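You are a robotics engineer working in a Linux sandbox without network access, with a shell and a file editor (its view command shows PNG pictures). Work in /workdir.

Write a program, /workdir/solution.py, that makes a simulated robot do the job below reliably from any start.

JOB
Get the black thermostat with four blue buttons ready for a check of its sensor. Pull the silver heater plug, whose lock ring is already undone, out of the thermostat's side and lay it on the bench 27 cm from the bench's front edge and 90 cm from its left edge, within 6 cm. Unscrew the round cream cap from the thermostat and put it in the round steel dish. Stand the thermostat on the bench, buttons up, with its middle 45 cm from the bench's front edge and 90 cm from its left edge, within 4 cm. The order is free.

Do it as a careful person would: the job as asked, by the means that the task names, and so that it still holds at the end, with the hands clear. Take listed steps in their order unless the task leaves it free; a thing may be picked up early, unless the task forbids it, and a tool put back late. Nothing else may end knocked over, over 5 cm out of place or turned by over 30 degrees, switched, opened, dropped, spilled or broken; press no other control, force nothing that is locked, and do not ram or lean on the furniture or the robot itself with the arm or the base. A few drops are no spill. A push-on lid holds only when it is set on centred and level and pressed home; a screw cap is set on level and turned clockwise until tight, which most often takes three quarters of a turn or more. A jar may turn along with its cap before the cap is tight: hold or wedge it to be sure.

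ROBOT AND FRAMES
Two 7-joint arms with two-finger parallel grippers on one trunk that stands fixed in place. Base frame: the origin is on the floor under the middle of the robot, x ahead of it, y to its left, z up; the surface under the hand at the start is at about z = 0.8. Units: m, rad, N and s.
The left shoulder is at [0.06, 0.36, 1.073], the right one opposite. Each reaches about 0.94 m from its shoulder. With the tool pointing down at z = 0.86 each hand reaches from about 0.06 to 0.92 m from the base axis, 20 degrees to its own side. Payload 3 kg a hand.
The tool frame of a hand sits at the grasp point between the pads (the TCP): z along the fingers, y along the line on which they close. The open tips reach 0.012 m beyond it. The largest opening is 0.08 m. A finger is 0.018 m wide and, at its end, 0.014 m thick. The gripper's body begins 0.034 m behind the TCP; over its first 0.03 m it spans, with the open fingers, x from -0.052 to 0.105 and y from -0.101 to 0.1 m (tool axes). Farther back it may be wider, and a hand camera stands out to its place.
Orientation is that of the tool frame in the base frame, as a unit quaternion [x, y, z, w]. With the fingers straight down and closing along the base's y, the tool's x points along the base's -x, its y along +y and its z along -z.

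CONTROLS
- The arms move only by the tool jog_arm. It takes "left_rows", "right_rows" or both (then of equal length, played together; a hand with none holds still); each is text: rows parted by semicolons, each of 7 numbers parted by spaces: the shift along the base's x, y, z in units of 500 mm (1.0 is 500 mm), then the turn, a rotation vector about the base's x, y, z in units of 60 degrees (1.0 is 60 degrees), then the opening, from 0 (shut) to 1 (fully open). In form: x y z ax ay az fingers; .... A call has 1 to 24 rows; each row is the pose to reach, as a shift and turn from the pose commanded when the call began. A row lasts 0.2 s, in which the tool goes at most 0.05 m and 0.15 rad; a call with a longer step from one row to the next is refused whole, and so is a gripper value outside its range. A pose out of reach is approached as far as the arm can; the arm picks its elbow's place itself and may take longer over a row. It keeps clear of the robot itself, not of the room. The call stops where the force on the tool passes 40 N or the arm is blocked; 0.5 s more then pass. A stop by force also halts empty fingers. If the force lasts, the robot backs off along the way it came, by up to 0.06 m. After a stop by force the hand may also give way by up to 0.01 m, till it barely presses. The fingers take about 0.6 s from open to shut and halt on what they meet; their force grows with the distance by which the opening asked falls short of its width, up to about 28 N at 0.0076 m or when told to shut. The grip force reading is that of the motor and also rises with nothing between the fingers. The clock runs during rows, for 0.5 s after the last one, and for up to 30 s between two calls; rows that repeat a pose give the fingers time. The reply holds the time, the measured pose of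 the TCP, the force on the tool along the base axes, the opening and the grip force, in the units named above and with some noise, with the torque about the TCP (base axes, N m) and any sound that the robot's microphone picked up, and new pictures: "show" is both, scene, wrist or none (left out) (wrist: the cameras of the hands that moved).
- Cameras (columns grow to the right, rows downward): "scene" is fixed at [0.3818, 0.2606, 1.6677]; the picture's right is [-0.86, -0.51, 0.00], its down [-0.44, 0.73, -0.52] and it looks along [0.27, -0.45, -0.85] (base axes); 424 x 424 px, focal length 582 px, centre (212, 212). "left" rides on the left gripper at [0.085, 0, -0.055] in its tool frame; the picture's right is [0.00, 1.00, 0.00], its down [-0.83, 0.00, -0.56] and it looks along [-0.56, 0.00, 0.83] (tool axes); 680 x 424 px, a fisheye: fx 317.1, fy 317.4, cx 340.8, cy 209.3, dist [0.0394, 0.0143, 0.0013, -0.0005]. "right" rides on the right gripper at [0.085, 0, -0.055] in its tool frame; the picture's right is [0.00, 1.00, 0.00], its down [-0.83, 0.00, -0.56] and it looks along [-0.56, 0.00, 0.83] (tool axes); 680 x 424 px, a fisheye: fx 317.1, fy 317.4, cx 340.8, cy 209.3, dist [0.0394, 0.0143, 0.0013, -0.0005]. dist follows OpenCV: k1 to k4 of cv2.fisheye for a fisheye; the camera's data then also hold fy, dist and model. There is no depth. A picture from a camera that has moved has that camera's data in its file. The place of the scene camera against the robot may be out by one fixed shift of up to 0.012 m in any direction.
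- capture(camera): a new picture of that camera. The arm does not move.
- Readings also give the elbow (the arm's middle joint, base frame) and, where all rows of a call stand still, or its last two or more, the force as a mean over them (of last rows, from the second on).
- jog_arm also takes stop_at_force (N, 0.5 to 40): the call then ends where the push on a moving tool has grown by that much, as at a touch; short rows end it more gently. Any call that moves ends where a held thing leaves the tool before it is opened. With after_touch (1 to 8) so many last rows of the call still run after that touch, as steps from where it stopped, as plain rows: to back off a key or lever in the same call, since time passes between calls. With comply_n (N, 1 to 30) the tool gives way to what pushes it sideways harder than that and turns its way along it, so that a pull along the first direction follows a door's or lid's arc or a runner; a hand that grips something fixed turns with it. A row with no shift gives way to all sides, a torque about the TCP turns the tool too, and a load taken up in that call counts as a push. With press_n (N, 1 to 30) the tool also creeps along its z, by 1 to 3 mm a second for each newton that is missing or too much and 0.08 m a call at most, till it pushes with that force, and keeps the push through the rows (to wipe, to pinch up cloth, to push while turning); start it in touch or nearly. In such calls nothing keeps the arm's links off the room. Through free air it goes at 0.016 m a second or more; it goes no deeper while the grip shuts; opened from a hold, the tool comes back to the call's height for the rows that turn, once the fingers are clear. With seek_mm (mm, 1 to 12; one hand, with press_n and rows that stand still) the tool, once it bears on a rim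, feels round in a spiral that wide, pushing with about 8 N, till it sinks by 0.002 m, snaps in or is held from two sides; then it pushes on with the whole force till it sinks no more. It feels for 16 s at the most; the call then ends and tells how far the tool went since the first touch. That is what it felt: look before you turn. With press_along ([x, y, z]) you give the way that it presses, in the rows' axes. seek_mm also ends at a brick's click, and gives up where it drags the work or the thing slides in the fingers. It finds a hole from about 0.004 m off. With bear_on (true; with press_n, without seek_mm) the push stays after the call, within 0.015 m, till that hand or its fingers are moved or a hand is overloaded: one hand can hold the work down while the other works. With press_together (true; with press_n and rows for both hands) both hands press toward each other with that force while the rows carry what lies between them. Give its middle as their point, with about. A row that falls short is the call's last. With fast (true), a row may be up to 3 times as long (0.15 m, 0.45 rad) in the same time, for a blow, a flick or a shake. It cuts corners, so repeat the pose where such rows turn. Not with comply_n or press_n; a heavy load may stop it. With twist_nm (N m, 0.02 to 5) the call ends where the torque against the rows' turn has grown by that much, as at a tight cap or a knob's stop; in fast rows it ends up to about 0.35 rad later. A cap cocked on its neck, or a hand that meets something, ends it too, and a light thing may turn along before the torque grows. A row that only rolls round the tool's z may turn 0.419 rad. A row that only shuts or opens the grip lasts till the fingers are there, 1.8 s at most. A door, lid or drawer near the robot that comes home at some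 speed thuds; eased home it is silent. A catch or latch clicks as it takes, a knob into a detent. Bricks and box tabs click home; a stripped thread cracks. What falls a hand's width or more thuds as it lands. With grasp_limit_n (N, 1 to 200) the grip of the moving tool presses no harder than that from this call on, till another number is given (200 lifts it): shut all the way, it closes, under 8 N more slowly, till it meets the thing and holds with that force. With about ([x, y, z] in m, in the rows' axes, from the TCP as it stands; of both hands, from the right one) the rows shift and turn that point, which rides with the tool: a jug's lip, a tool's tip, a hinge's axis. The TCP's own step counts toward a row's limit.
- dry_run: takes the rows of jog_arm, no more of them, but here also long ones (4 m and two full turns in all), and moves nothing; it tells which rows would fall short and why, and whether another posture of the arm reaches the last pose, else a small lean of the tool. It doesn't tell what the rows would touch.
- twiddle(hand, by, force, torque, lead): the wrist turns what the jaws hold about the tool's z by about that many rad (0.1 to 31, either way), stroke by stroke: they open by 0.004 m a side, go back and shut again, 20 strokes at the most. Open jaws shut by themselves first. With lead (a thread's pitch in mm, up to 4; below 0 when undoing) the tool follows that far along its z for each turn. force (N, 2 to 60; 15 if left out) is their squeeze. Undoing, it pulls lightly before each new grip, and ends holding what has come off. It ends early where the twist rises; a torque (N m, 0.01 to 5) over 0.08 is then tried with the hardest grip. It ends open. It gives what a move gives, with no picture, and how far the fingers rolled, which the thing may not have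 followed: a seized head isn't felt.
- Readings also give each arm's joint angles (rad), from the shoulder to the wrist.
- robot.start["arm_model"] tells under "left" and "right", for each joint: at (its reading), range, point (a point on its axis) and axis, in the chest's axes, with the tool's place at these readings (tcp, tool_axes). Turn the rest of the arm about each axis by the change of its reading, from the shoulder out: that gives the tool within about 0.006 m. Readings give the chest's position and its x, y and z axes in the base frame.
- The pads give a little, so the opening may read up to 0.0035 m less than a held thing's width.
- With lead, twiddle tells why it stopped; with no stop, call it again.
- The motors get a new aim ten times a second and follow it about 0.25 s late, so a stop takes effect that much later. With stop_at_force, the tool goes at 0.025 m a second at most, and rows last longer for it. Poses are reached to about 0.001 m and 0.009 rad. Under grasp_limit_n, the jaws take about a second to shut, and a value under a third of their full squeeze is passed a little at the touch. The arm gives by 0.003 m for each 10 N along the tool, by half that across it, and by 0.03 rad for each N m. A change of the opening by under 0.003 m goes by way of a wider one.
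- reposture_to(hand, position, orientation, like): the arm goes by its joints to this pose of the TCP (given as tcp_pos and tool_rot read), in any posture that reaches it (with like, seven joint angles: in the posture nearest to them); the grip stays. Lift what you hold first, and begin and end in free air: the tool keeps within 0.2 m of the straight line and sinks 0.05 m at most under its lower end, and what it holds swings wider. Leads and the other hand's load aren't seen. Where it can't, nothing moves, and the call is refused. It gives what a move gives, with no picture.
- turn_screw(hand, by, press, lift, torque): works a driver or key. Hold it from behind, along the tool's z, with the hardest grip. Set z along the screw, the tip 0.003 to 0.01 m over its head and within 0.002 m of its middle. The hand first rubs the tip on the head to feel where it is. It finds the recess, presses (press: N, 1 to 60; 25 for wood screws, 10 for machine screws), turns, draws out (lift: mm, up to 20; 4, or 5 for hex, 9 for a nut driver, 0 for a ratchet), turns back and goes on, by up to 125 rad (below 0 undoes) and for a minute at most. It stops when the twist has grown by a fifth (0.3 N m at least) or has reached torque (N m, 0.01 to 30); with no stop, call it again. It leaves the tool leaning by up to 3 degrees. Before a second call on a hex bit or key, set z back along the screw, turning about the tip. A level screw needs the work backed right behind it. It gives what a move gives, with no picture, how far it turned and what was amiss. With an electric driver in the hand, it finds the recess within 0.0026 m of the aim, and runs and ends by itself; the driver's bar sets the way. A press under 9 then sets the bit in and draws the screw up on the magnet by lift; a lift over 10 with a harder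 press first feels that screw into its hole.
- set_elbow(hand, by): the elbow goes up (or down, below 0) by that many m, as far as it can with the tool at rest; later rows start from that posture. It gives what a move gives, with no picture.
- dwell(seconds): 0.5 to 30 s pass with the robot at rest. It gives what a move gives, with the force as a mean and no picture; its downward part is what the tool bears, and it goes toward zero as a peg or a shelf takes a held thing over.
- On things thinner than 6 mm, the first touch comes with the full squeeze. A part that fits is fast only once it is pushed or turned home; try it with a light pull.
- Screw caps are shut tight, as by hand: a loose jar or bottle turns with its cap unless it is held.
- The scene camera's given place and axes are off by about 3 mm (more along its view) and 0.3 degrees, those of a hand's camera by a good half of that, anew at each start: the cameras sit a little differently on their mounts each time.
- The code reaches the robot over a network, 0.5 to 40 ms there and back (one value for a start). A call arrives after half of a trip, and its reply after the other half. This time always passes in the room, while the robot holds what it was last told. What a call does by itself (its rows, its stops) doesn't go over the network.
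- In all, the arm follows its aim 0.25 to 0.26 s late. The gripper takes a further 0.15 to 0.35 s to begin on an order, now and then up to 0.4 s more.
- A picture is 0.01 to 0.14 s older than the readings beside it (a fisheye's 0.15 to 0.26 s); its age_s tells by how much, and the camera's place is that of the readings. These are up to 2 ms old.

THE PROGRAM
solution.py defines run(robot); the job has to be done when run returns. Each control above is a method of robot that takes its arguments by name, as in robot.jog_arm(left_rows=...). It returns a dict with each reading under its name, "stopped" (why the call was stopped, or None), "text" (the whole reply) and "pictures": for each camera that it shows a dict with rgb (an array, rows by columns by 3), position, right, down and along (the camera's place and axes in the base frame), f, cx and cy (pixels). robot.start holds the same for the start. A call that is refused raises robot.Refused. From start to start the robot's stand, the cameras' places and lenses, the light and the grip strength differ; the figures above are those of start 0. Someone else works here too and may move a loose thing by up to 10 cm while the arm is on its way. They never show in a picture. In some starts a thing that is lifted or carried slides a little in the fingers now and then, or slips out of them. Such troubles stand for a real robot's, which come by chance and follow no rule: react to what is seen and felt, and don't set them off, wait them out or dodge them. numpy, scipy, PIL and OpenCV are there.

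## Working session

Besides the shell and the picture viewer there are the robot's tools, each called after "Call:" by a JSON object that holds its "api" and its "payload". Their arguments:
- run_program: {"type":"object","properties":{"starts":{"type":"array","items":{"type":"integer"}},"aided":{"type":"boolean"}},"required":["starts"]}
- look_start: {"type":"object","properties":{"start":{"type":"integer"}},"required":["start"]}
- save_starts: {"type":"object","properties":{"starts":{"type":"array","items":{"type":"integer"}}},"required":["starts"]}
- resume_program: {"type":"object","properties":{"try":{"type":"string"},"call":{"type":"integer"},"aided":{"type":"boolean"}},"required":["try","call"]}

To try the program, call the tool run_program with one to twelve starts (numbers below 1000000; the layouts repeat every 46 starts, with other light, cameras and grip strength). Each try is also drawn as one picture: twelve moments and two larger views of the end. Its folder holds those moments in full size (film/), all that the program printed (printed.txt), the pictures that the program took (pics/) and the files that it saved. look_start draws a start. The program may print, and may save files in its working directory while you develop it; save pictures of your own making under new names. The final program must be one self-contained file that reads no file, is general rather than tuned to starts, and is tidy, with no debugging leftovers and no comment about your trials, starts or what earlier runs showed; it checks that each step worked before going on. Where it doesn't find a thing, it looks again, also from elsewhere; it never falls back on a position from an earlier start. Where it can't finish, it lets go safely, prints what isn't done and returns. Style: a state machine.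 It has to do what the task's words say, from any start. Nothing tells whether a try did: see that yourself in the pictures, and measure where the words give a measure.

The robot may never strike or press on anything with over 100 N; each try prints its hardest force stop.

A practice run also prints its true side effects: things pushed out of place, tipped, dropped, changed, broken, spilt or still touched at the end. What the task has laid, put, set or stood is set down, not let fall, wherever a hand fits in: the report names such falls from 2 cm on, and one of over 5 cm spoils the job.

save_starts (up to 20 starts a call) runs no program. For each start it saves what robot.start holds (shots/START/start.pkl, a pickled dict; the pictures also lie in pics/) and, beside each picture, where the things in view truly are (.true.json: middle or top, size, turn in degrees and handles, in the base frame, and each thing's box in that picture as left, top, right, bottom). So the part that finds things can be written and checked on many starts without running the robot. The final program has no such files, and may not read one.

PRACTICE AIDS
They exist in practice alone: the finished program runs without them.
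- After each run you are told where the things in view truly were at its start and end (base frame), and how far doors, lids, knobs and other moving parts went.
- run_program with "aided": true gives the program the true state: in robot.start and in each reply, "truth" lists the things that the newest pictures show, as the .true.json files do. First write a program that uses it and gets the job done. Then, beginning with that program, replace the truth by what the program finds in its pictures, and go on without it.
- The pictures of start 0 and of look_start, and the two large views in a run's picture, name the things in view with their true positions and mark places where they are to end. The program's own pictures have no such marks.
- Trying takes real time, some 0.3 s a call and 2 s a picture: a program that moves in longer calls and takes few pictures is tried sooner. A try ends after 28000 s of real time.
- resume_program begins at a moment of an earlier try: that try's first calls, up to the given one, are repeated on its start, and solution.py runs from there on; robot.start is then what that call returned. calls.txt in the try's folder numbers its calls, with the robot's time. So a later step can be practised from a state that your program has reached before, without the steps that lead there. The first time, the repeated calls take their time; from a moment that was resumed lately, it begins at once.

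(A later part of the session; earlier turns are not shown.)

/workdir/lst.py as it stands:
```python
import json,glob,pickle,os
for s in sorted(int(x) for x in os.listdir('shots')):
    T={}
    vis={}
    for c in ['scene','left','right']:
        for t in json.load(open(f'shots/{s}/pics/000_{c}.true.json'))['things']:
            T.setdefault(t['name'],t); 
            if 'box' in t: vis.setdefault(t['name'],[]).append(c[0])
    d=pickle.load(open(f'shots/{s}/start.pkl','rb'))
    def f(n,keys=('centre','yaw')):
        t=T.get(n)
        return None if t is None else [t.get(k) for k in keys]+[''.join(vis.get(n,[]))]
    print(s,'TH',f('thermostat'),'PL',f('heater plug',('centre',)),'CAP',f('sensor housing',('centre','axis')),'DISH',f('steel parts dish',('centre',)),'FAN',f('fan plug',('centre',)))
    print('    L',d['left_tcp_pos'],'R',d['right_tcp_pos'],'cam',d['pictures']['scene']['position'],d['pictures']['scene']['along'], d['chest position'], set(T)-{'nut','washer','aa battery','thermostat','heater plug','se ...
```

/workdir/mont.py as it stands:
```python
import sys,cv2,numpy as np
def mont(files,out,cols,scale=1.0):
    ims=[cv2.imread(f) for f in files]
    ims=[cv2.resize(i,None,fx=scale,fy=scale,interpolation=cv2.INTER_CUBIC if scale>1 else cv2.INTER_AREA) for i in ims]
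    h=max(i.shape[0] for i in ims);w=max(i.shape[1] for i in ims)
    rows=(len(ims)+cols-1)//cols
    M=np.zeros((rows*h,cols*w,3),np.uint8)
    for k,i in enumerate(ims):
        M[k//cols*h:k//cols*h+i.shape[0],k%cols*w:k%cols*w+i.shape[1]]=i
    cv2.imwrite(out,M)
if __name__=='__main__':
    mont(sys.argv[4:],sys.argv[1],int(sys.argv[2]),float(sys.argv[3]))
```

View /workdir/v/a.png

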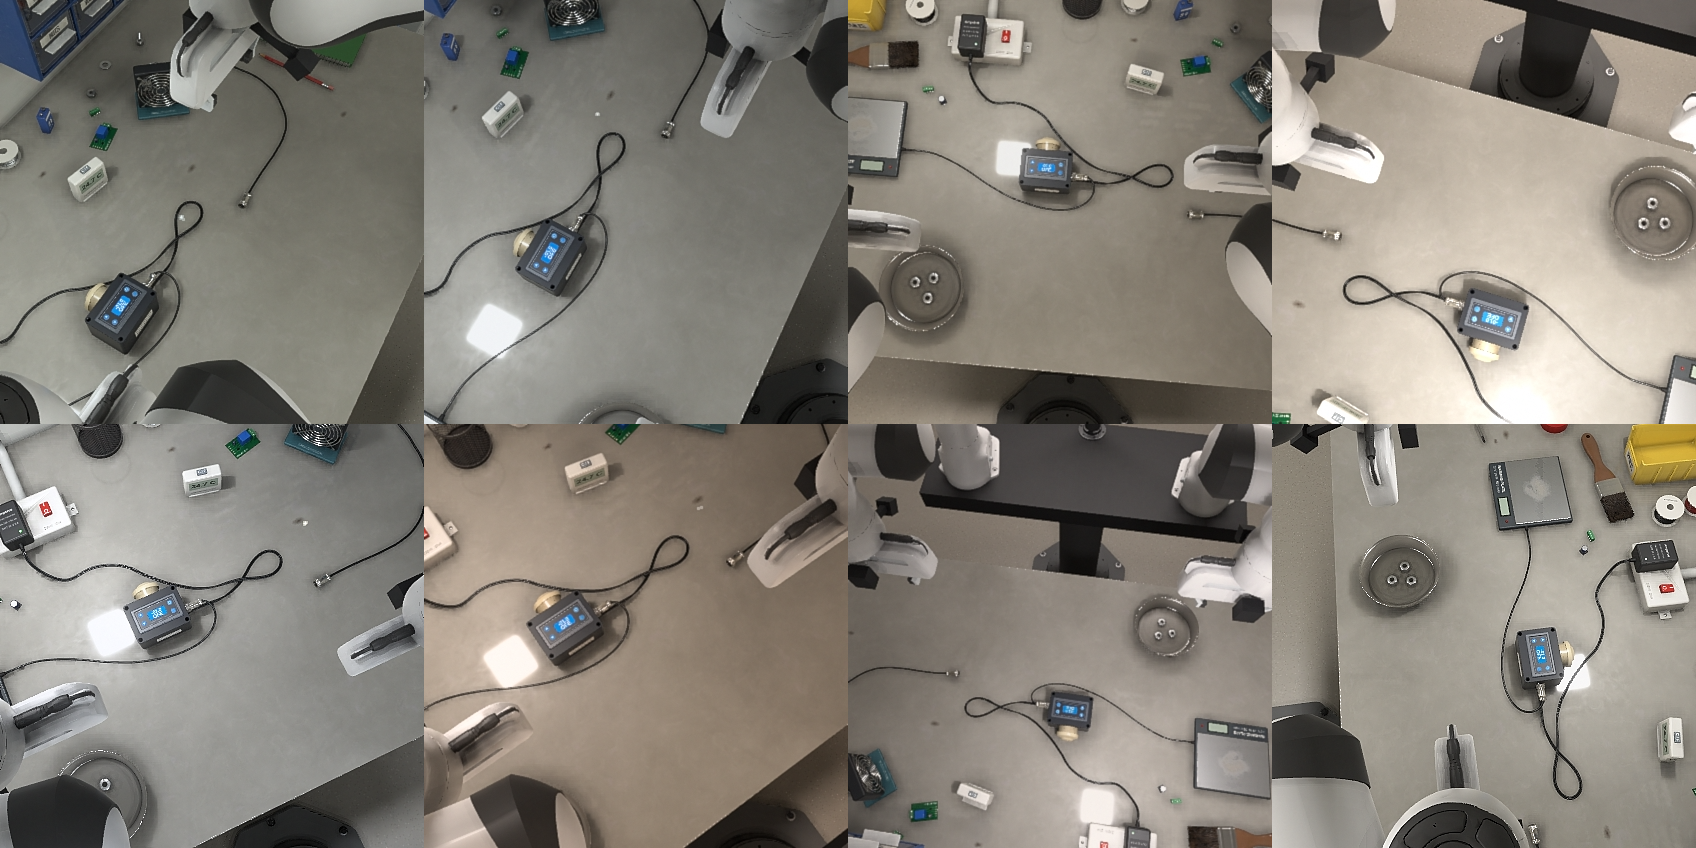

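View /workdir/v/b.png

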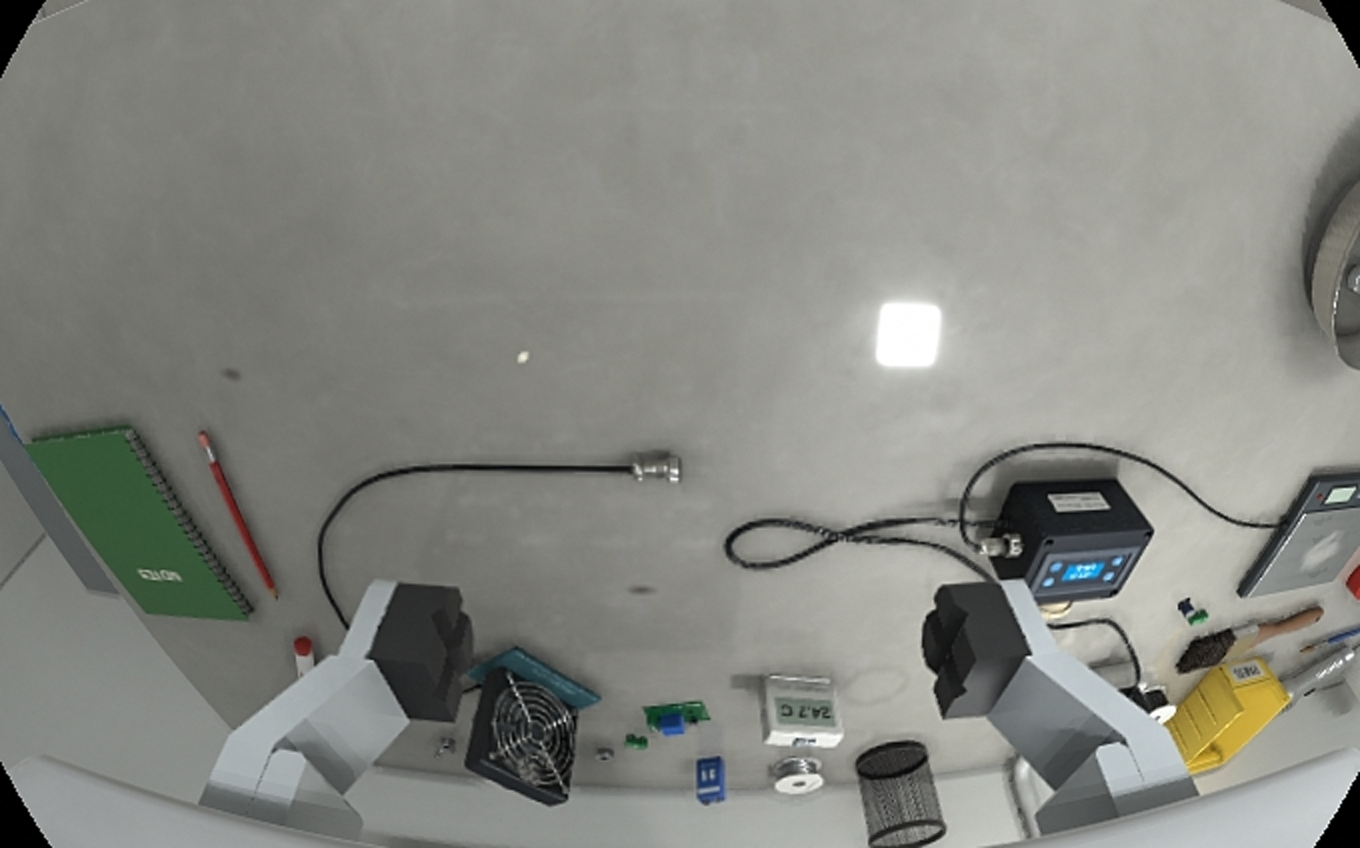

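```bash
cd /workdir; python3 - <<'E'
import json,os
T={}
for s in range(4,34,5):
    for c in ['scene','left','right']:
        for t in json.load(open(f'/workdir/shots/{s}/pics/000_{c}.true.json'))['things']:
            t.pop('box',None)
            T.setdefault((t['name'],str(t.get('centre'))),t)
for k,t in sorted(T.items()): print(t)
for s in range(34):
    for c in ['scene','left','right']:
        for t in json.load(open(f'/workdir/shots/{s}/pics/000_{c}.true.json'))['things']:
            if t['name']=='work bench': print(s,t)
E
```

```text
{'name': 'capacitor', 'centre': [0.85, 0.265, 0.807], 'size': [0.013, 0.013, 0.014], 'yaw': -60.0, 'tilt': 0, 'foot_top_z': [0.8, 0.814]}
{'name': 'cooling fan', 'centre': [0.915, -0.35, 0.851], 'size': [0.1, 0.07, 0.102], 'yaw': -140.0, 'tilt': 0, 'foot_top_z': [0.8, 0.902]}
{'name': 'fan lead', 'centre': [0.782, -0.432, 0.802], 'corners': [[0.944, -0.441, 0.803], [0.667, -0.248, 0.806], [0.678, -0.417, 0.802], [0.904, -0.5, 0.802]], 'top_z': 0.806}
{'name': 'fan lock ring', 'centre': [0.665, -0.225, 0.808], 'handles': [[0.665, -0.225, 0.808]], 'moves': 'turns', 'axis': [0.09, -0.99, -0.08], 'pivot': [0.665, -0.22, 0.808], 'now': 360.0, 'shut_open': [0.0, 360.0]}
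{'name': 'fan plug', 'centre': [0.666, -0.236, 0.807], 'size': [0.013, 0.014, 0.029], 'yaw': 11.0, 'tilt': 95, 'foot_top_z': [0.796, 0.818]}
{'name': 'fan rotor', 'centre': [0.914, -0.349, 0.856], 'moves': 'turns', 'axis': [-0.64, 0.77, 0.0], 'pivot': [0.915, -0.35, 0.856], 'now': -0.0, 'shut_open': [0.0, 360.0]}
{'name': 'heater lead', 'centre': [0.695, 0.122, 0.805], 'corners': [[0.745, 0.324, 0.808], [0.745, 0.324, 0.808], [0.672, -0.03, 0.808], [0.709, -0.036, 0.831]], 'top_z': 0.832}
{'name': 'heater lock ring', 'centre': [0.714, -0.002, 0.832], 'handles': [[0.714, -0.002, 0.832]], 'moves': 'turns', 'axis': [0.0, -1.0, 0.0], 'pivot': [0.714, 0.003, 0.832], 'now': 360.0, 'shut_open': [0.0, 360.0]}
{'name': 'heater plug', 'centre': [0.714, -0.013, 0.832], 'size': [0.013, 0.014, 0.029], 'yaw': 104.0, 'tilt': 90, 'foot_top_z': [0.826, 0.839]}
{'name': 'nut', 'centre': [0.472, 0.242, 0.818], 'size': [0.019, 0.016, 0.008], 'yaw': -90.0, 'tilt': 0, 'foot_top_z': [0.814, 0.822]}
{'name': 'nut', 'centre': [0.498, 0.268, 0.818], 'size': [0.019, 0.016, 0.008], 'yaw': -70.0, 'tilt': 0, 'foot_top_z': [0.814, 0.822]}
{'name': 'nut', 'centre': [0.508, 0.236, 0.818], 'size': [0.019, 0.016, 0.008], 'yaw': -40.0, 'tilt': 0, 'foot_top_z': [0.814, 0.822]}
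{'name': 'pencil', 'centre': [0.73, -0.562, 0.804], 'size': [0.172, 0.008, 0.008], 'yaw': -4.0, 'tilt': 0, 'foot_top_z': [0.8, 0.808]}
{'name': 'sensor cap', 'centre': [0.775, 0.051, 0.829], 'size': [0.047, 0.047, 0.015], 'yaw': -90.0, 'tilt': 90, 'foot_top_z': [0.806, 0.852]}
{'name': 'sensor housing', 'centre': [0.762, 0.051, 0.829], 'moves': 'slides', 'axis': [1.0, 0.0, 0.0], 'now': 0.0, 'shut_open': [0.0, 0.0]}
{'name': 'steel parts dish', 'centre': [0.49, 0.25, 0.821], 'size': [0.15, 0.146, 0.042], 'yaw': -90.0, 'tilt': 0, 'foot_top_z': [0.8, 0.842]}
{'name': 'supply lead', 'centre': [0.779, -0.009, 0.807], 'corners': [[0.92, 0.21, 0.848], [0.893, 0.208, 0.838], [0.717, -0.174, 0.802], [0.746, -0.187, 0.802]], 'top_z': 0.848}
{'name': 'terminal block', 'centre': [0.87, 0.295, 0.805], 'size': [0.021, 0.008, 0.01], 'yaw': -78.0, 'tilt': 0, 'foot_top_z': [0.8, 0.81]}
{'name': 'thermostat', 'centre': [0.72, 0.05, 0.828], 'size': [0.094, 0.069, 0.057], 'yaw': -90.0, 'tilt': 0, 'foot_top_z': [0.8, 0.857]}
{'name': 'unit button', 'centre': [0.915, -0.12, 0.858], 'handles': [[0.915, -0.12, 0.861]], 'moves': 'slides', 'axis': [0.0, 0.0, -1.0], 'now': -0.0, 'shut_open': [0.0, 0.002]}
{'name': 'warming plate', 'centre': [0.765, 0.41, 0.808], 'size': [0.16, 0.15, 0.017], 'yaw': -90.0, 'tilt': 0, 'foot_top_z': [0.8, 0.817]}
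{'name': 'work bench', 'top': [0.75, 0.05, 0.8], 'size': [1.64, 0.74], 'yaw': -90.0}
8 {'name': 'work bench', 'top': [0.8, 0.05, 0.8], 'size': [1.64, 0.74], 'yaw': -90.0}
8 {'name': 'work bench', 'top': [0.8, 0.05, 0.8], 'size': [1.64, 0.74], 'yaw': -90.0}
8 {'name': 'work bench', 'top': [0.8, 0.05, 0.8], 'size': [1.64, 0.74], 'yaw': -90.0}
29 {'name': 'work bench', 'top': [0.75, 0.05, 0.8], 'size': [1.64, 0.74], 'yaw': -90.0}
29 {'name': 'work bench', 'top': [0.75, 0.05, 0.8], 'size': [1.64, 0.74], 'yaw': -90.0}
29 {'name': 'work bench', 'top': [0.75, 0.05, 0.8], 'size': [1.64, 0.74], 'yaw': -90.0}
```

Call:
{"api": "look_start", "payload": {"start": 4}}

```text
time: 0.0
left_tcp_pos: [0.5739, 0.231, 1.1404]
left_tool_rot: [0.0, 1.0, 0.0, 0.0]
left_force: [0.5, -0.7, 0.9]
left_moment: [-0.01, 0.02, -0.01]
left_opening: 0.08
left_grasp_force: 0.1
left_joint angles: [0.148, -0.096, 0.094, 2.002, 0.01, 1.236, 0.239]
left_elbow: [0.111, 0.3434, 1.3956]
right_tcp_pos: [0.5125, -0.218, 1.0484]
right_tool_rot: [0.0, 1.0, 0.0, 0.0]
right_force: [0.1, 0.2, 0.6]
right_moment: [-0.03, 0.03, 0.01]
right_opening: 0.0798
right_grasp_force: 0.1
right_joint angles: [0.185, -0.192, 0.117, 2.347, 0.026, 0.986, 0.284]
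right_elbow: [0.0785, -0.3475, 1.3979]
chest position: [-0.0, -0.0, 1.0729]
chest axes: [[1.0, -0.0002, 0.0], [0.0002, 1.0, 0.0], [0.0, 0.0, 1.0]]
pictures: runs/003_start4/pics/000_scene.png, runs/003_start4/pics/000_right.png, runs/003_start4/pics/000_left.png
```

View /workdir/runs/003_start4/pics/000_scene.png

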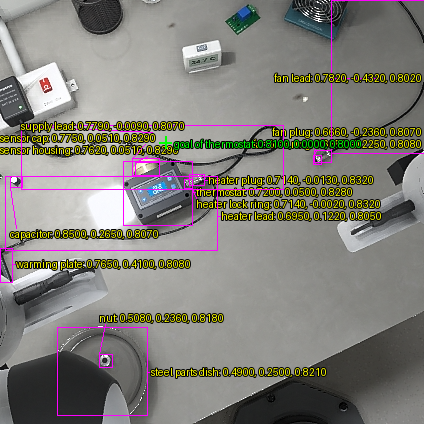

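Call:
{"api": "save_starts", "payload": {"starts": [34,35,36,37,38,39,40,41,42,43,44,45,46,47,1000,54321]}}

```text
shots/34: start.pkl, pics/000_scene.true.json, pics/000_right.true.json, pics/000_left.true.json
shots/35: start.pkl, pics/000_scene.true.json, pics/000_right.true.json, pics/000_left.true.json
shots/36: start.pkl, pics/000_scene.true.json, pics/000_right.true.json, pics/000_left.true.json
shots/37: start.pkl, pics/000_scene.true.json, pics/000_right.true.json, pics/000_left.true.json
shots/38: start.pkl, pics/000_scene.true.json, pics/000_right.true.json, pics/000_left.true.json
shots/39: start.pkl, pics/000_scene.true.json, pics/000_right.true.json, pics/000_left.true.json
shots/40: start.pkl, pics/000_scene.true.json, pics/000_right.true.json, pics/000_left.true.json
shots/41: start.pkl, pics/000_scene.true.json, pics/000_right.true.json, pics/000_left.true.json
shots/42: start.pkl, pics/000_scene.true.json, pics/000_right.true.json, pics/000_left.true.json
shots/43: start.pkl, pics/000_scene.true.json, pics/000_right.true.json, pics/000_left.true.json
shots/44: start.pkl, pics/000_scene.true.json, pics/000_right.true.json, pics/000_left.true.json
shots/45: start.pkl, pics/000_scene.true.json, pics/000_right.true.json, pics/000_left.true.json
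shots/46: start.pkl, pics/000_scene.true.json, pics/000_right.true.json, pics/000_left.true.json
shots/47: start.pkl, pics/000_scene.true.json, pics/000_right.true.json, pics/000_left.true.json
shots/1000: start.pkl, pics/000_scene.true.json, pics/000_right.true.json, pics/000_left.true.json
shots/54321: start.pkl, pics/000_scene.true.json, pics/000_right.true.json, pics/000_left.true.json
```

```bash
cd /workdir; python3 lst.py | grep -v '^  ' | tail -16 | cut -c1-170
```

```text
34 TH [[0.72, 0.05, 0.828], -90.0, 'slr'] PL [[0.714, -0.013, 0.832], 'slr'] CAP [[0.762, 0.051, 0.829], [1.0, 0.0, 0.0], 'sl'] DISH [[0.49, 0.25, 0.821], 'slr'] FAN [[0.
35 TH [[0.72, 0.0, 0.828], -90.0, 'slr'] PL [[0.714, -0.063, 0.832], 'slr'] CAP [[0.762, 0.001, 0.829], [1.0, 0.0, 0.0], 'slr'] DISH [[0.49, 0.2, 0.821], 'slr'] FAN [[0.6
36 TH [[0.72, 0.1, 0.828], -90.0, 'slr'] PL [[0.714, 0.037, 0.832], 'slr'] CAP [[0.762, 0.101, 0.829], [1.0, 0.0, 0.0], 'slr'] DISH [[0.49, 0.3, 0.821], 'slr'] FAN [[0.66
37 TH [[0.77, 0.05, 0.828], -90.0, 'slr'] PL [[0.764, -0.013, 0.832], 'slr'] CAP [[0.812, 0.051, 0.829], [1.0, 0.0, 0.0], 'sr'] DISH [[0.54, 0.25, 0.821], 'slr'] FAN [[0.
38 TH [[0.72, 0.05, 0.828], -90.0, 'slr'] PL [[0.714, -0.013, 0.832], 'slr'] CAP [[0.762, 0.051, 0.829], [1.0, 0.0, 0.0], 'sr'] DISH [[0.49, 0.25, 0.821], 'slr'] FAN [[0.
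39 TH [[0.77, 0.05, 0.828], -90.0, 'slr'] PL [[0.764, -0.013, 0.832], 'sl'] CAP [[0.812, 0.051, 0.829], [1.0, 0.0, 0.0], 's'] DISH [[0.54, 0.25, 0.821], 'slr'] FAN [[0.71
40 TH [[0.72, 0.05, 0.828], -90.0, 'slr'] PL [[0.714, -0.013, 0.832], 'slr'] CAP [[0.762, 0.051, 0.829], [1.0, 0.0, 0.0], 'slr'] DISH [[0.49, 0.25, 0.821], 'slr'] FAN [[0
41 TH [[0.72, 0.05, 0.828], -90.0, 'slr'] PL [[0.714, -0.013, 0.832], 'slr'] CAP [[0.762, 0.051, 0.829], [1.0, 0.0, 0.0], 'slr'] DISH [[0.49, 0.25, 0.821], 'lr'] FAN [[0.
42 TH [[0.72, 0.05, 0.828], -90.0, 'slr'] PL [[0.714, -0.013, 0.832], 'slr'] CAP [[0.762, 0.051, 0.829], [1.0, 0.0, 0.0], 'slr'] DISH [[0.49, 0.25, 0.821], 'slr'] FAN [[0
43 TH [[0.72, 0.05, 0.828], -90.0, 'slr'] PL [[0.714, -0.013, 0.832], 'slr'] CAP [[0.762, 0.051, 0.829], [1.0, 0.0, 0.0], 'slr'] DISH [[0.49, 0.25, 0.821], 'slr'] FAN [[0
44 TH [[0.72, 0.05, 0.828], -90.0, 'slr'] PL [[0.714, -0.013, 0.832], 'slr'] CAP [[0.762, 0.051, 0.829], [1.0, 0.0, 0.0], 'slr'] DISH [[0.49, 0.25, 0.821], 'slr'] FAN [[0
45 TH [[0.72, 0.05, 0.828], -90.0, 'slr'] PL [[0.714, -0.013, 0.832], 'slr'] CAP [[0.762, 0.051, 0.829], [1.0, 0.0, 0.0], 'slr'] DISH [[0.49, 0.25, 0.821], 'slr'] FAN [[0
46 TH [[0.67, 0.05, 0.828], -90.0, 'slr'] PL [[0.664, -0.013, 0.832], 'slr'] CAP [[0.712, 0.051, 0.829], [1.0, 0.0, 0.0], 'slr'] DISH [[0.44, 0.25, 0.821], 'slr'] FAN [[0
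47 TH [[0.72, 0.0, 0.828], -90.0, 'slr'] PL [[0.714, -0.063, 0.832], 'slr'] CAP [[0.762, 0.001, 0.829], [1.0, 0.0, 0.0], 'slr'] DISH [[0.49, 0.2, 0.821], 'slr'] FAN [[0.6
1000 TH [[0.72, 0.05, 0.828], -90.0, 'slr'] PL [[0.714, -0.013, 0.832], 'slr'] CAP [[0.762, 0.051, 0.829], [1.0, 0.0, 0.0], 'sr'] DISH [[0.49, 0.25, 0.821], 'slr'] FAN [[
54321 TH [[0.72, 0.05, 0.828], -90.0, 'slr'] PL [[0.714, -0.013, 0.832], 'slr'] CAP [[0.762, 0.051, 0.829], [1.0, 0.0, 0.0], 'sl'] DISH [[0.49, 0.25, 0.821], 'slr'] FAN [
```

```bash
cd /workdir; mkdir -p dev; cat > dev/lib0.py <<'E'
import numpy as np, cv2, pickle
from scipy.spatial.transform import Rotation as Rot
np.set_printoptions(precision=4, suppress=True, linewidth=160)

def unit(v):
    v=np.asarray(v,float); return v/np.linalg.norm(v)
def frame(z, x):
    z=unit(z); x=np.asarray(x,float); x=unit(x-z*(x@z))
    return np.column_stack([x,np.cross(z,x),z])
def rot(axis,deg):
    return Rot.from_rotvec(unit(axis)*np.radians(deg)).as_matrix()
DOWN=frame([0,0,-1],[-1,0,0])
CAM_AT=np.array([0.085,0,-0.055]); CAM_ALONG=unit([-0.5624,0,0.8269])

class Bot:
    def __init__(s,robot):
        s.r=robot; s.last=robot.start; s.grip={}
        for h in ('left','right'):
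            s.grip[h]=0.0 if robot.start[h+'_grasp_force']>5 else robot.start[h+'_opening']/0.08
            s.grip[h]=min(1.0,max(0.0,s.grip[h]))
        s.truth={}; s.note(robot.start); s.n=0
    def note(s,r):
        for t in r.get('truth',[]) or []:
            s.truth[t['name']]=t
    def take(s,r):
        s.last={**s.last,**r}; s.note(r); return r
    def pos(s,h): return np.array(s.last[h+'_tcp_pos'])
    def R(s,h): return Rot.from_quat(s.last[h+'_tool_rot']).as_matrix()
    def show(s,tag,h=None):
        for k in ([h] if h else ['left','right']):
            l=s.last
            print(f"{tag} t={l['time']} {k} p={s.pos(k)} z={s.R(k)[:,2]} F={l[k+'_force']} M={l[k+'_moment']} o={l[k+'_opening']} g={l[k+'_grasp_force']} q={l[k+'_joint angles']} stop={l['stopped']}")
    def move(s,goals,step=0.04,turn=0.13,hold=0,**kw):
        """goals: hand -> (pos, R, opening)"""
        while True:
            plan={}; n=1
            for h,(p,R,o) in goals.items():
                d=np.zeros(3) if p is None else np.asarray(p)-s.pos(h)
                w=np.zeros(3) if R is None else Rot.from_matrix(R@s.R(h).T).as_rotvec()
                if o is not None: s.grip[h]=o
                plan[h]=(d,w)
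                n=max(n,int(np.ceil(np.linalg.norm(d)/step)),int(np.ceil(np.linalg.norm(w)/turn)))
            m=min(n,24-hold)
            rows={}
            for h,(d,w) in plan.items():
                ks=list(range(1,m+1))+[m]*hold
                rows[h+'_rows']='; '.join(' '.join(f'{v:.5f}' for v in [*(d*k/n/0.5),*(w*k/n/(np.pi/3)),s.grip[h]]) for k in ks)
            r=s.take(s.r.jog_arm(**rows,**kw))
            if r['stopped'] : print('STOPPED',r['stopped'])
            if m==n or r['stopped']: return r
    def go(s,h,p=None,R=None,o=None,**kw):
        return s.move({h:(p,R,o)},**kw)
    def fingers(s,h,o,**kw):
        s.grip[h]=o
        return s.take(s.r.jog_arm(**{h+'_rows':f'0 0 0 0 0 0 {o}'},**kw))
    def snap(s,c,name=None):
        r=s.take(s.r.capture(camera=c)); p=r['pictures'][c]
        if name:
            pickle.dump(dict(p,truth=r.get('truth'),tcp=r.get(c+'_tcp_pos'),rot=r.get(c+'_tool_rot')),open(name+'.pkl','wb'))
        return p
E
cat > dev/e1.py <<'E'
def run(robot):
    b=Bot(robot)
    print(b.truth.keys())
    c=np.array(b.truth['thermostat']['centre'])
    def view(h,target,dirn,upx,dist,name):
        # camera optical axis along dirn
        a=unit(dirn); x=np.array(upx,float); x=unit(x-a*(x@a))
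        z=0.8269*a+0.5624*x; X=-0.5624*a+0.8269*x
        R=frame(z,X)
        p=np.asarray(target)-a*dist-R@CAM_AT
        print(name,p,R[:,2])
        r=b.go(h,p,R); b.show(name,h)
        b.snap(h,name)
    b.go('left',[0.5,0.45,1.1])
    view('right',c,[0.56,0,-0.83],[-1,0,0],0.2,'a1')
    view('right',c,[0.0,0,-1],[-1,0,0],0.2,'a2')
    b.go('right',b.pos('right')+[0,-0.1,0.1])
    view('right',c+[0,-0.04,0],[0.0,0.8,-0.6],[0,-1,0],0.2,'a3')
    b.go('right',[0.55,-0.3,1.1],DOWN)
    view('left',c,[0.0,-0.7,-0.7],[0,1,0],0.2,'a4')
    view('left',c,[-0.5,-0.5,-0.7],[1,1,0],0.2,'a5')
    b.go('left',[0.55,0.4,1.1],rot([0,0,1],-90)@DOWN)
    b.go('left',[0.5,0.65,1.15],DOWN); b.snap('left','a6')
    b.snap('scene','a7')
    print(b.last['text'])
E
cat dev/lib0.py dev/e1.py > solution.py
```

```text
(no output)
```

Call:
{"api": "run_program", "payload": {"starts": [4], "aided": true}}

```text
start 4: the program ran to its end; ended at 24 s after 17 calls; force stops 0; side effects: none; picture: runs/005_start4/film.png
truly, at the start (base frame, m): heater plug middle [0.714, -0.013, 0.832], turned 104.0 degrees; sensor housing middle [0.762, 0.051, 0.829], slid to 0.0 (shut 0.0, open 0.0); thermostat middle [0.72, 0.05, 0.828], turned -90.0 degrees; fan lock ring middle [0.665, -0.225, 0.808], turned to 360.0 degrees (shut 0.0, open 360.0); fan plug middle [0.666, -0.236, 0.807], turned 11.0 degrees; nut middle [0.508, 0.236, 0.818], turned -40.0 degrees; nut middle [0.498, 0.268, 0.818], turned -70.0 degrees; nut middle [0.472, 0.242, 0.818], turned -90.0 degrees; steel parts dish middle [0.49, 0.25, 0.821], turned -90.0 degrees; heater lock ring middle [0.714, -0.002, 0.832], turned to 360.0 degrees (shut 0.0, open 360.0); heater lead middle [0.695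, 0.122, 0.805]; sensor cap middle [0.775, 0.051, 0.829], turned -90.0 degrees; supply lead middle [0.779, -0.009, 0.807]; warming plate middle [0.765, 0.41, 0.808], turned -90.0 degrees; fan lead middle [0.782, -0.432, 0.802]; capacitor middle [0.85, 0.265, 0.807], turned -60.0 degrees
truly, at the end (base frame, m): heater plug middle [0.714, -0.013, 0.832], turned 104.0 degrees; sensor housing middle [0.762, 0.051, 0.829], slid to 0.0 (shut 0.0, open 0.0); thermostat middle [0.72, 0.05, 0.828], turned -90.0 degrees; work bench top [0.75, 0.05, 0.8], turned -90.0 degrees; fan plug middle [0.666, -0.236, 0.807], turned 11.0 degrees; fan lock ring middle [0.665, -0.225, 0.808], turned to 360.0 degrees (shut 0.0, open 360.0); cross screwdriver middle [0.67, 0.65, 0.815], turned -78.0 degrees; fan lead middle [0.782, -0.432, 0.802]; empty tape core middle [0.675, 0.83, 0.809], turned -90.0 degrees; pencil middle [0.73, -0.562, 0.804], turned -4.0 degrees; heater lock ring middle [0.714, -0.002, 0.832], turned to 360.0 degrees (shut 0.0, open 360.0); fan rotor middle [0.914, -0.349, 0.856], turned to -0.0 degrees (shut 0.0, open 360.0); cooling fan middle [0.915, -0.35, 0.851], turned -140.0 degrees
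truly, parts that move: sensor housing slides from 0 (shut) to 0 (open) mm: 0 at the start, 0 to 0 on the way, 0 at the end; fan lock ring turns from 0 (shut) to 360 (open) degrees: 360 at the start, 360 to 360 on the way, 360 at the end; heater lock ring turns from 0 (shut) to 360 (open) degrees: 360 at the start, 360 to 360 on the way, 360 at the end; unit button slides from 0 (shut) to 2 (open) mm: -0 at the start, -0 to -0 on the way, -0 at the end; down arrow button slides from 0 (shut) to 1 (open) mm: -0 at the start, -0 to -0 on the way, -0 at the end; power button slides from 0 (shut) to 1 (open) mm: -0 at the start, -0 to -0 on the way, -0 at the end; up arrow button slides from 0 (shut) to 1 (open) mm: -0 at the start, -0 to -0 on the way, -0 at the end; settings button slides from 0 (shut) to 1 (open) mm: -0 at the start, -0 to -0 on the way, -0 at the end
dict_keys(['heater plug', 'sensor housing', 'thermostat', 'fan lock ring', 'fan plug', 'nut', 'steel parts dish', 'heater lock ring', 'heater lead', 'sensor cap', 'supply lead', 'warming plate', 'fan lead', 'capacitor'])
a1 [0.6929 0.05   0.9385] [-0.0037  0.     -1.    ]
a1 t=4.1 right p=[0.6926 0.0505 0.9394] z=[-0.002 -0.002 -1.   ] F=[-0.4, 0.1, 0.4] M=[0.02, 0.01, 0.01] o=0.0798 g=0.1 q=[0.45, 0.81, 0.19, 1.204, -0.152, 1.143, 0.646] stop=None
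a2 [0.7594 0.05   0.9347] [-0.5624  0.     -0.8269]
a2 t=5.3 right p=[0.7119 0.0495 0.9366] z=[-0.1812  0.0022 -0.9834] F=[0.6, 0.7, 0.2] M=[-0.01, -0.02, 0.0] o=0.0798 g=0.1 q=[0.478, 1.194, 0.199, 0.494, -0.086, 1.614, 0.571] stop=None
a3 [ 0.72   -0.0518  0.9235] [ 0.      0.3241 -0.946 ]
a3 t=9.8 right p=[ 0.7192 -0.0509  0.9241] z=[ 0.0021  0.3263 -0.9453] F=[0.4, 0.2, 0.3] M=[-0.05, 0.02, -0.02] o=0.0798 g=0.0 q=[-0.033, 0.719, 0.517, 1.562, -0.026, 0.808, -1.206] stop=None
a4 [0.72   0.0976 0.9313] [ 0.     -0.187  -0.9824]
a4 t=16.1 left p=[0.7189 0.0973 0.9341] z=[-0.0049 -0.1843 -0.9829] F=[0.8, -1.4, 0.1] M=[0.04, 0.02, -0.03] o=0.08 g=0.1 q=[0.227, 0.609, 0.143, 1.576, 0.119, 0.906, -1.306] stop=None
a5 [0.7541 0.0841 0.931 ] [-0.1358 -0.1358 -0.9814]
a5 t=17.9 left p=[0.7548 0.0857 0.9302] z=[-0.1363 -0.1433 -0.9802] F=[0.4, 0.5, 0.8] M=[-0.03, -0.02, 0.0] o=0.08 g=0.1 q=[0.166, 0.862, 0.267, 1.143, -0.021, 1.236, -1.991] stop=None
taken
```

```bash
cd /workdir; ls runs/005_start4 runs/005_start4/pics; cat runs/005_start4/calls.txt | cut -c1-150 | head; cat > crop.py <<'E'
import sys,cv2,pickle,numpy as np
f=sys.argv[1]
im=pickle.load(open(f,'rb'))['rgb'][:,:,::-1] if f.endswith('pkl') else cv2.imread(f)
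x0,y0,x1,y1=map(int,sys.argv[3:7]); s=float(sys.argv[7])
cv2.imwrite(sys.argv[2],cv2.resize(im[y0:y1,x0:x1],None,fx=s,fy=s,interpolation=cv2.INTER_CUBIC))
E
```

```text
runs/005_start4:
a1.pkl
a2.pkl
a3.pkl
a4.pkl
a5.pkl
a6.pkl
a7.pkl
calls.txt
film
film.png
pics
printed.txt
solution.py

runs/005_start4/pics:
000_left.json
000_left.png
000_right.json
000_right.png
000_scene.json
000_scene.png
003_right.json
003_right.png
006_right.json
006_right.png
009_right.json
009_right.png
013_left.json
013_left.png
015_left.json
015_left.png
019_left.json
019_left.png
020_scene.json
020_scene.png
1 1.8 s jog_arm
2 4.1 s jog_arm
3 4.1 s capture
4 5.3 s jog_arm
5 5.3 s capture
6 6.7 s jog_arm
7 9.8 s jog_arm
8 9.9 s capture
9 13.0 s jog_arm
10 16.1 s jog_arm
```

```bash
cd /workdir; D=runs/005_start4; for a in a1 a2 a3 a4 a5; do python3 crop.py $D/$a.pkl v/$a.png 220 110 460 310 2.5; done; python3 mont.py v/a.png 3 1 v/a{1,2,3,4,5}.png; python3 crop.py $D/a6.pkl v/b.png 0 0 680 424 1.5
```

```text
(no output)
```

View /workdir/v/a.png

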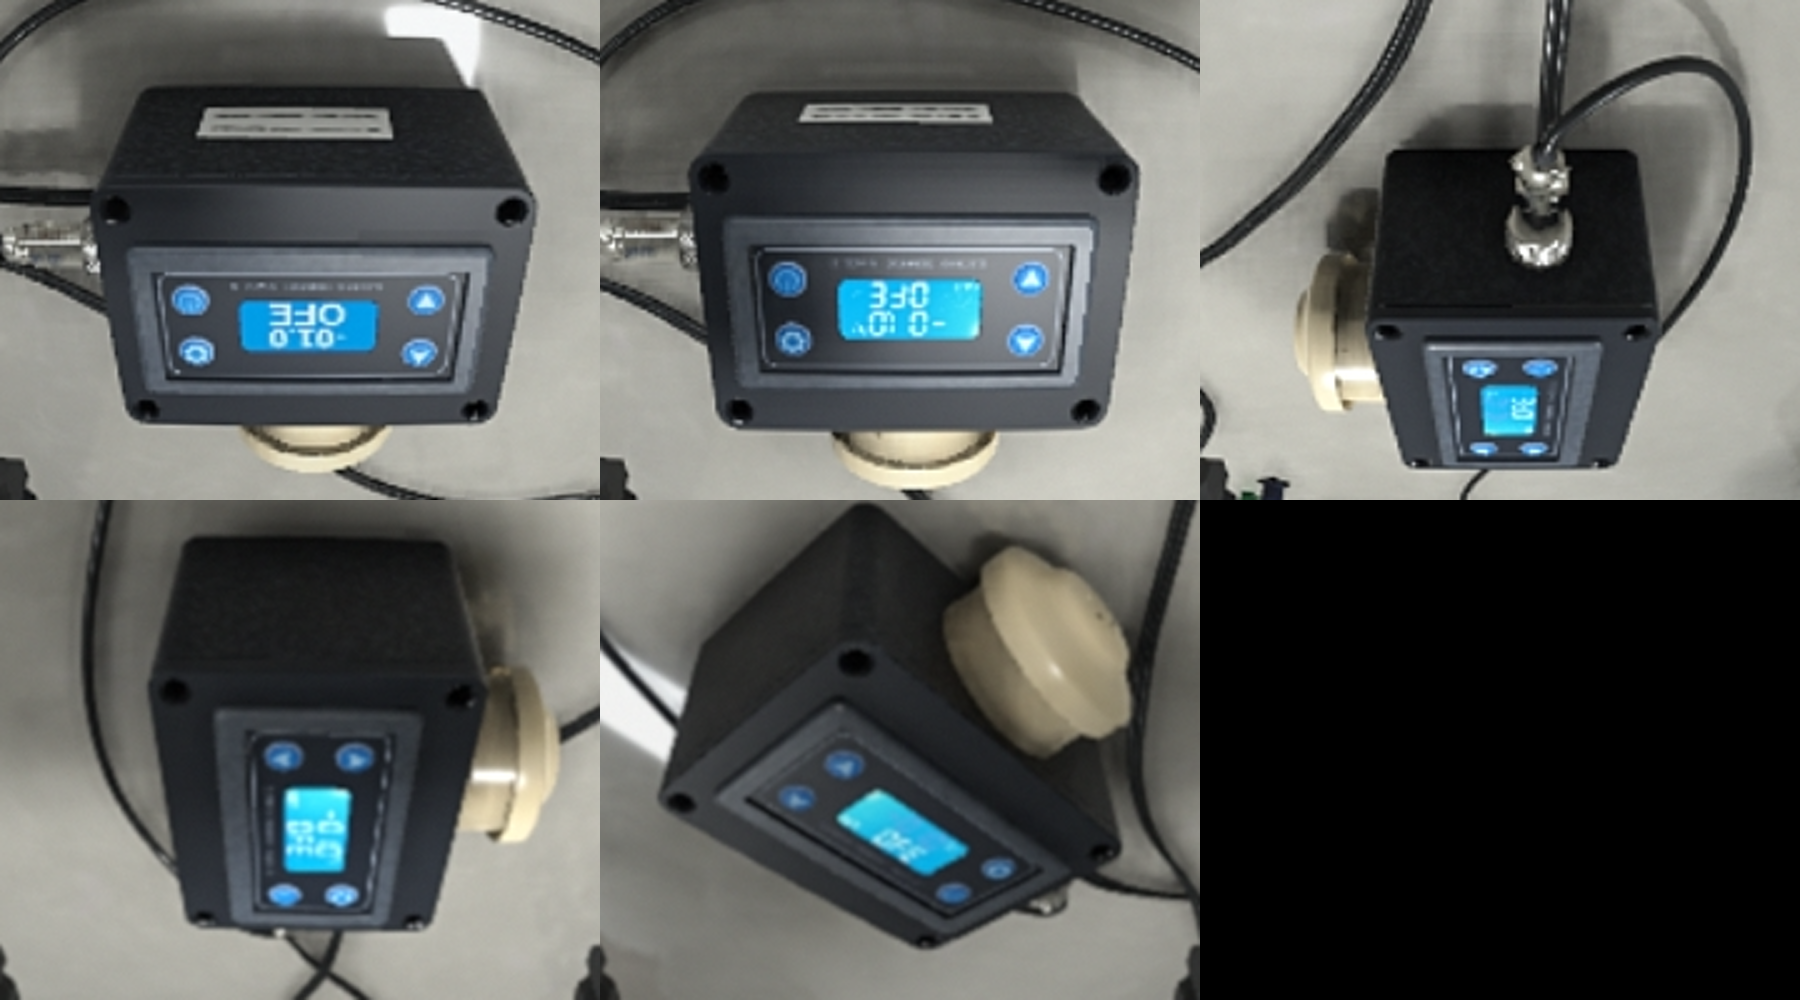

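View /workdir/v/b.png

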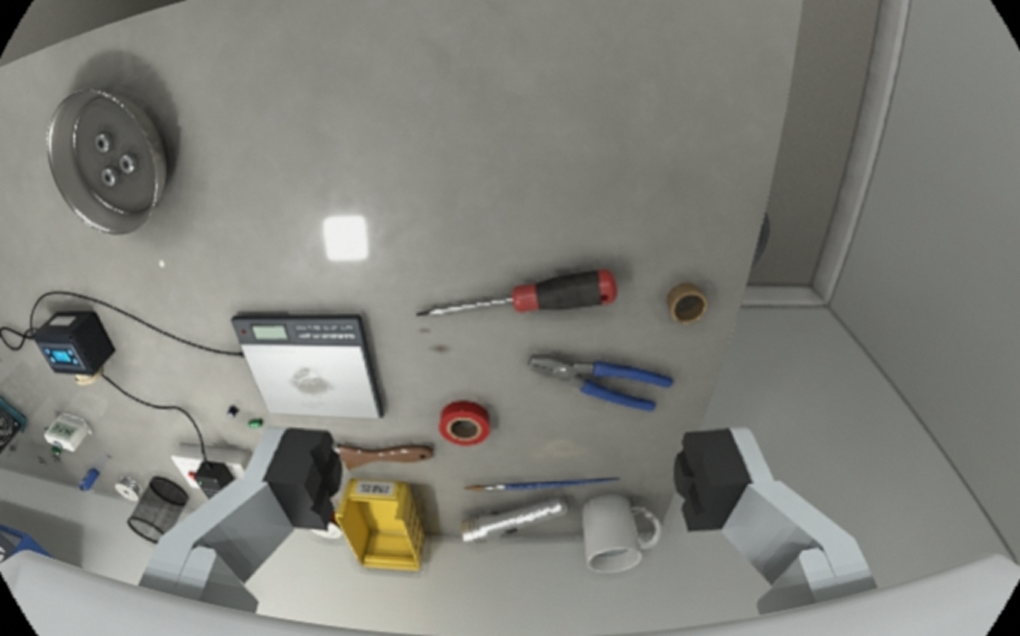

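```bash
cd /workdir; cat > dev/cam.py <<'E'
import numpy as np, cv2, pickle
np.set_printoptions(precision=4, suppress=True, linewidth=160)
def project(p,P):
    P=np.asarray(P,float); d=P-p['position']
    x=d@p['right']; y=d@p['down']; z=d@p['along']
    if p.get('model')=='fisheye':
        r=np.hypot(x,y); th=np.arctan2(r,z); k=p['dist']; t2=th*th
        s=th*(1+t2*(k[0]+t2*(k[1]+t2*(k[2]+t2*k[3]))))/np.maximum(r,1e-12)
        return np.stack([p['cx']+p['f']*x*s,p['cy']+p['fy']*y*s],-1)
    return np.stack([p['cx']+p['f']*x/z,p['cy']+p['f']*y/z],-1)
def rays(p,uv):
    uv=np.asarray(uv,float); x=(uv[...,0]-p['cx'])/p['f']; y=(uv[...,1]-p['cy'])/p.get('fy',p['f'])
    if p.get('model')=='fisheye':
        rd=np.maximum(np.hypot(x,y),1e-12); th=rd.copy(); k=p['dist']
        for _ in range(10):
            t2=th*th; th=rd/(1+t2*(k[0]+t2*(k[1]+t2*(k[2]+t2*k[3]))))
        x,y,z=x/rd*np.sin(th),y/rd*np.sin(th),np.cos(th)
    else: z=np.ones_like(x)
    d=x[...,None]*p['right']+y[...,None]*p['down']+z[...,None]*p['along']
    return d/np.linalg.norm(d,axis=-1,keepdims=True)
def tri(obs):
    A=np.zeros((3,3));b=np.zeros(3)
    for p,uv in obs:
        d=rays(p,uv); M=np.eye(3)-np.outer(d,d); A+=M; b+=M@p['position']
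    X=np.linalg.solve(A,b)
    return X,[np.round(project(p,X)-uv,1) for p,uv in obs]
def rect(p,o,u,v,n,m,res):
    g=o+(np.arange(m)[:,None,None]-m/2+.5)*res*np.asarray(v)+(np.arange(n)[None,:,None]-n/2+.5)*res*np.asarray(u)
    uv=project(p,g).astype(np.float32)
    return cv2.remap(p['rgb'],uv[...,0],uv[...,1],cv2.INTER_CUBIC)
def grid(im,res,step=0.01):
    im=im.copy();m,n=im.shape[:2]
    for k in range(-30,31):
        a=int(n/2+k*step/res);b=int(m/2+k*step/res)
        for j in range(-30,31):
            cv2.circle(im,(a,int(m/2+j*step/res)),1 if (k or j) else 3,(255,0,0),-1)
    return im
L=lambda f:pickle.load(open(f,'rb'))
E
cd dev; python3 - <<'E'
from cam import *
D='../runs/005_start4/'
P={k:L(D+f'a{k}.pkl') for k in range(1,6)}
def uv(k,x,y):
    x-=600*((k-1)%3); y-=500*((k-1)//3)
    return np.array([(x+.5)/2.5-.5+220,(y+.5)/2.5-.5+110])
pts={'power':{1:(190,299),2:(787,279),3:(1540,368),4:(284,894),5:(953,892)},
'set':{1:(197,352),2:(793,340),3:(1479,369),4:(340,894),5:(997,868)},
'up':{1:(426,300),2:(1029,278),3:(1533,448),4:(283,757),5:(797,798)},
'down':{1:(419,353),2:(1025,340),3:(1483,449),4:(354,757),5:(844,764)},
'h--':{1:(116,210),2:(714,178),3:(1636,331),4:(204,919),5:(927,942)},
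'h-+':{1:(512,212),2:(1114,178),3:(1604,463),4:(174,691),5:(679,802)},
'h++':{1:(475,410),2:(1085,411),3:(1421,463),4:(461,695),5:(856,662)},
'h+-':{1:(145,409),2:(738,411),3:(1385,330),4:(414,923),5:(1102,852)}}
for n,o in pts.items():
    X,e=tri([(P[k],uv(k,*v)) for k,v in o.items()]); print(n,X-[0.72,0.05,0.8],e)
res=0.0002
a=grid(rect(P[2],np.array([.72,.05,.853]),[0,-1,0],[-1,0,0],800,700,res),res)
b=grid(rect(P[4],np.array([.72,.05,.829]),[0,-1,0],[-1,0,0],800,700,res),res)
c=grid(rect(P[3],np.array([.72,.05,.829]),[0,-1,0],[-1,0,0],800,700,res),res)
d=grid(rect(P[1],np.array([.72,.0,.832]),[0,-1,0],[-1,0,0],800,700,res),res)
cv2.imwrite('../v/a.png',np.vstack([np.hstack([a,b]),np.hstack([c,d])])[:,:,::-1])
E
```

```text
power [-0.0075 -0.0247  0.0557] [array([-1. , -4.1]), array([0.3, 1.6]), array([-4.1,  0.7]), array([-1.1, -1.2]), array([-0.5,  2.4])]
set [ 0.0073 -0.0242  0.0561] [array([-0.8, -4.5]), array([0.4, 1.5]), array([-3.5,  1.2]), array([-0.2, -1.2]), array([-0.4,  2.5])]
up [-0.0073  0.0265  0.0563] [array([-2.2, -3.5]), array([-0.2,  2.7]), array([-3.8,  0.8]), array([-3. , -3.1]), array([-1.3,  2.9])]
down [0.0077 0.0266 0.0566] [array([-1.5, -3.6]), array([-0.2,  2.5]), array([-3.6,  0.7]), array([-2.1, -3. ]), array([-1.7,  3.5])]
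h-- [-0.0296 -0.0391  0.0541] [array([-1.8, -4.6]), array([-0.3,  1.8]), array([-4.1,  1.5]), array([-1.2, -1.1]), array([-0.1,  1.2])]
h-+ [-0.0294  0.0429  0.0547] [array([-2.4, -4.3]), array([-0.8,  2.5]), array([-5.4,  0.5]), array([-5.8, -2.8]), array([-0.9,  3.3])]
h++ [0.0282 0.0428 0.0555] [array([-1.5, -3.2]), array([-0.2,  2.3]), array([-3.5,  0.9]), array([-1.9, -3.6]), array([-2.5,  4. ])]
h+- [ 0.0282 -0.0394  0.0546] [array([-0.9, -3.9]), array([-0.2,  1.9]), array([-2.2,  1.9]), array([ 0.4, -2.1]), array([-0.1,  2.3])]
```

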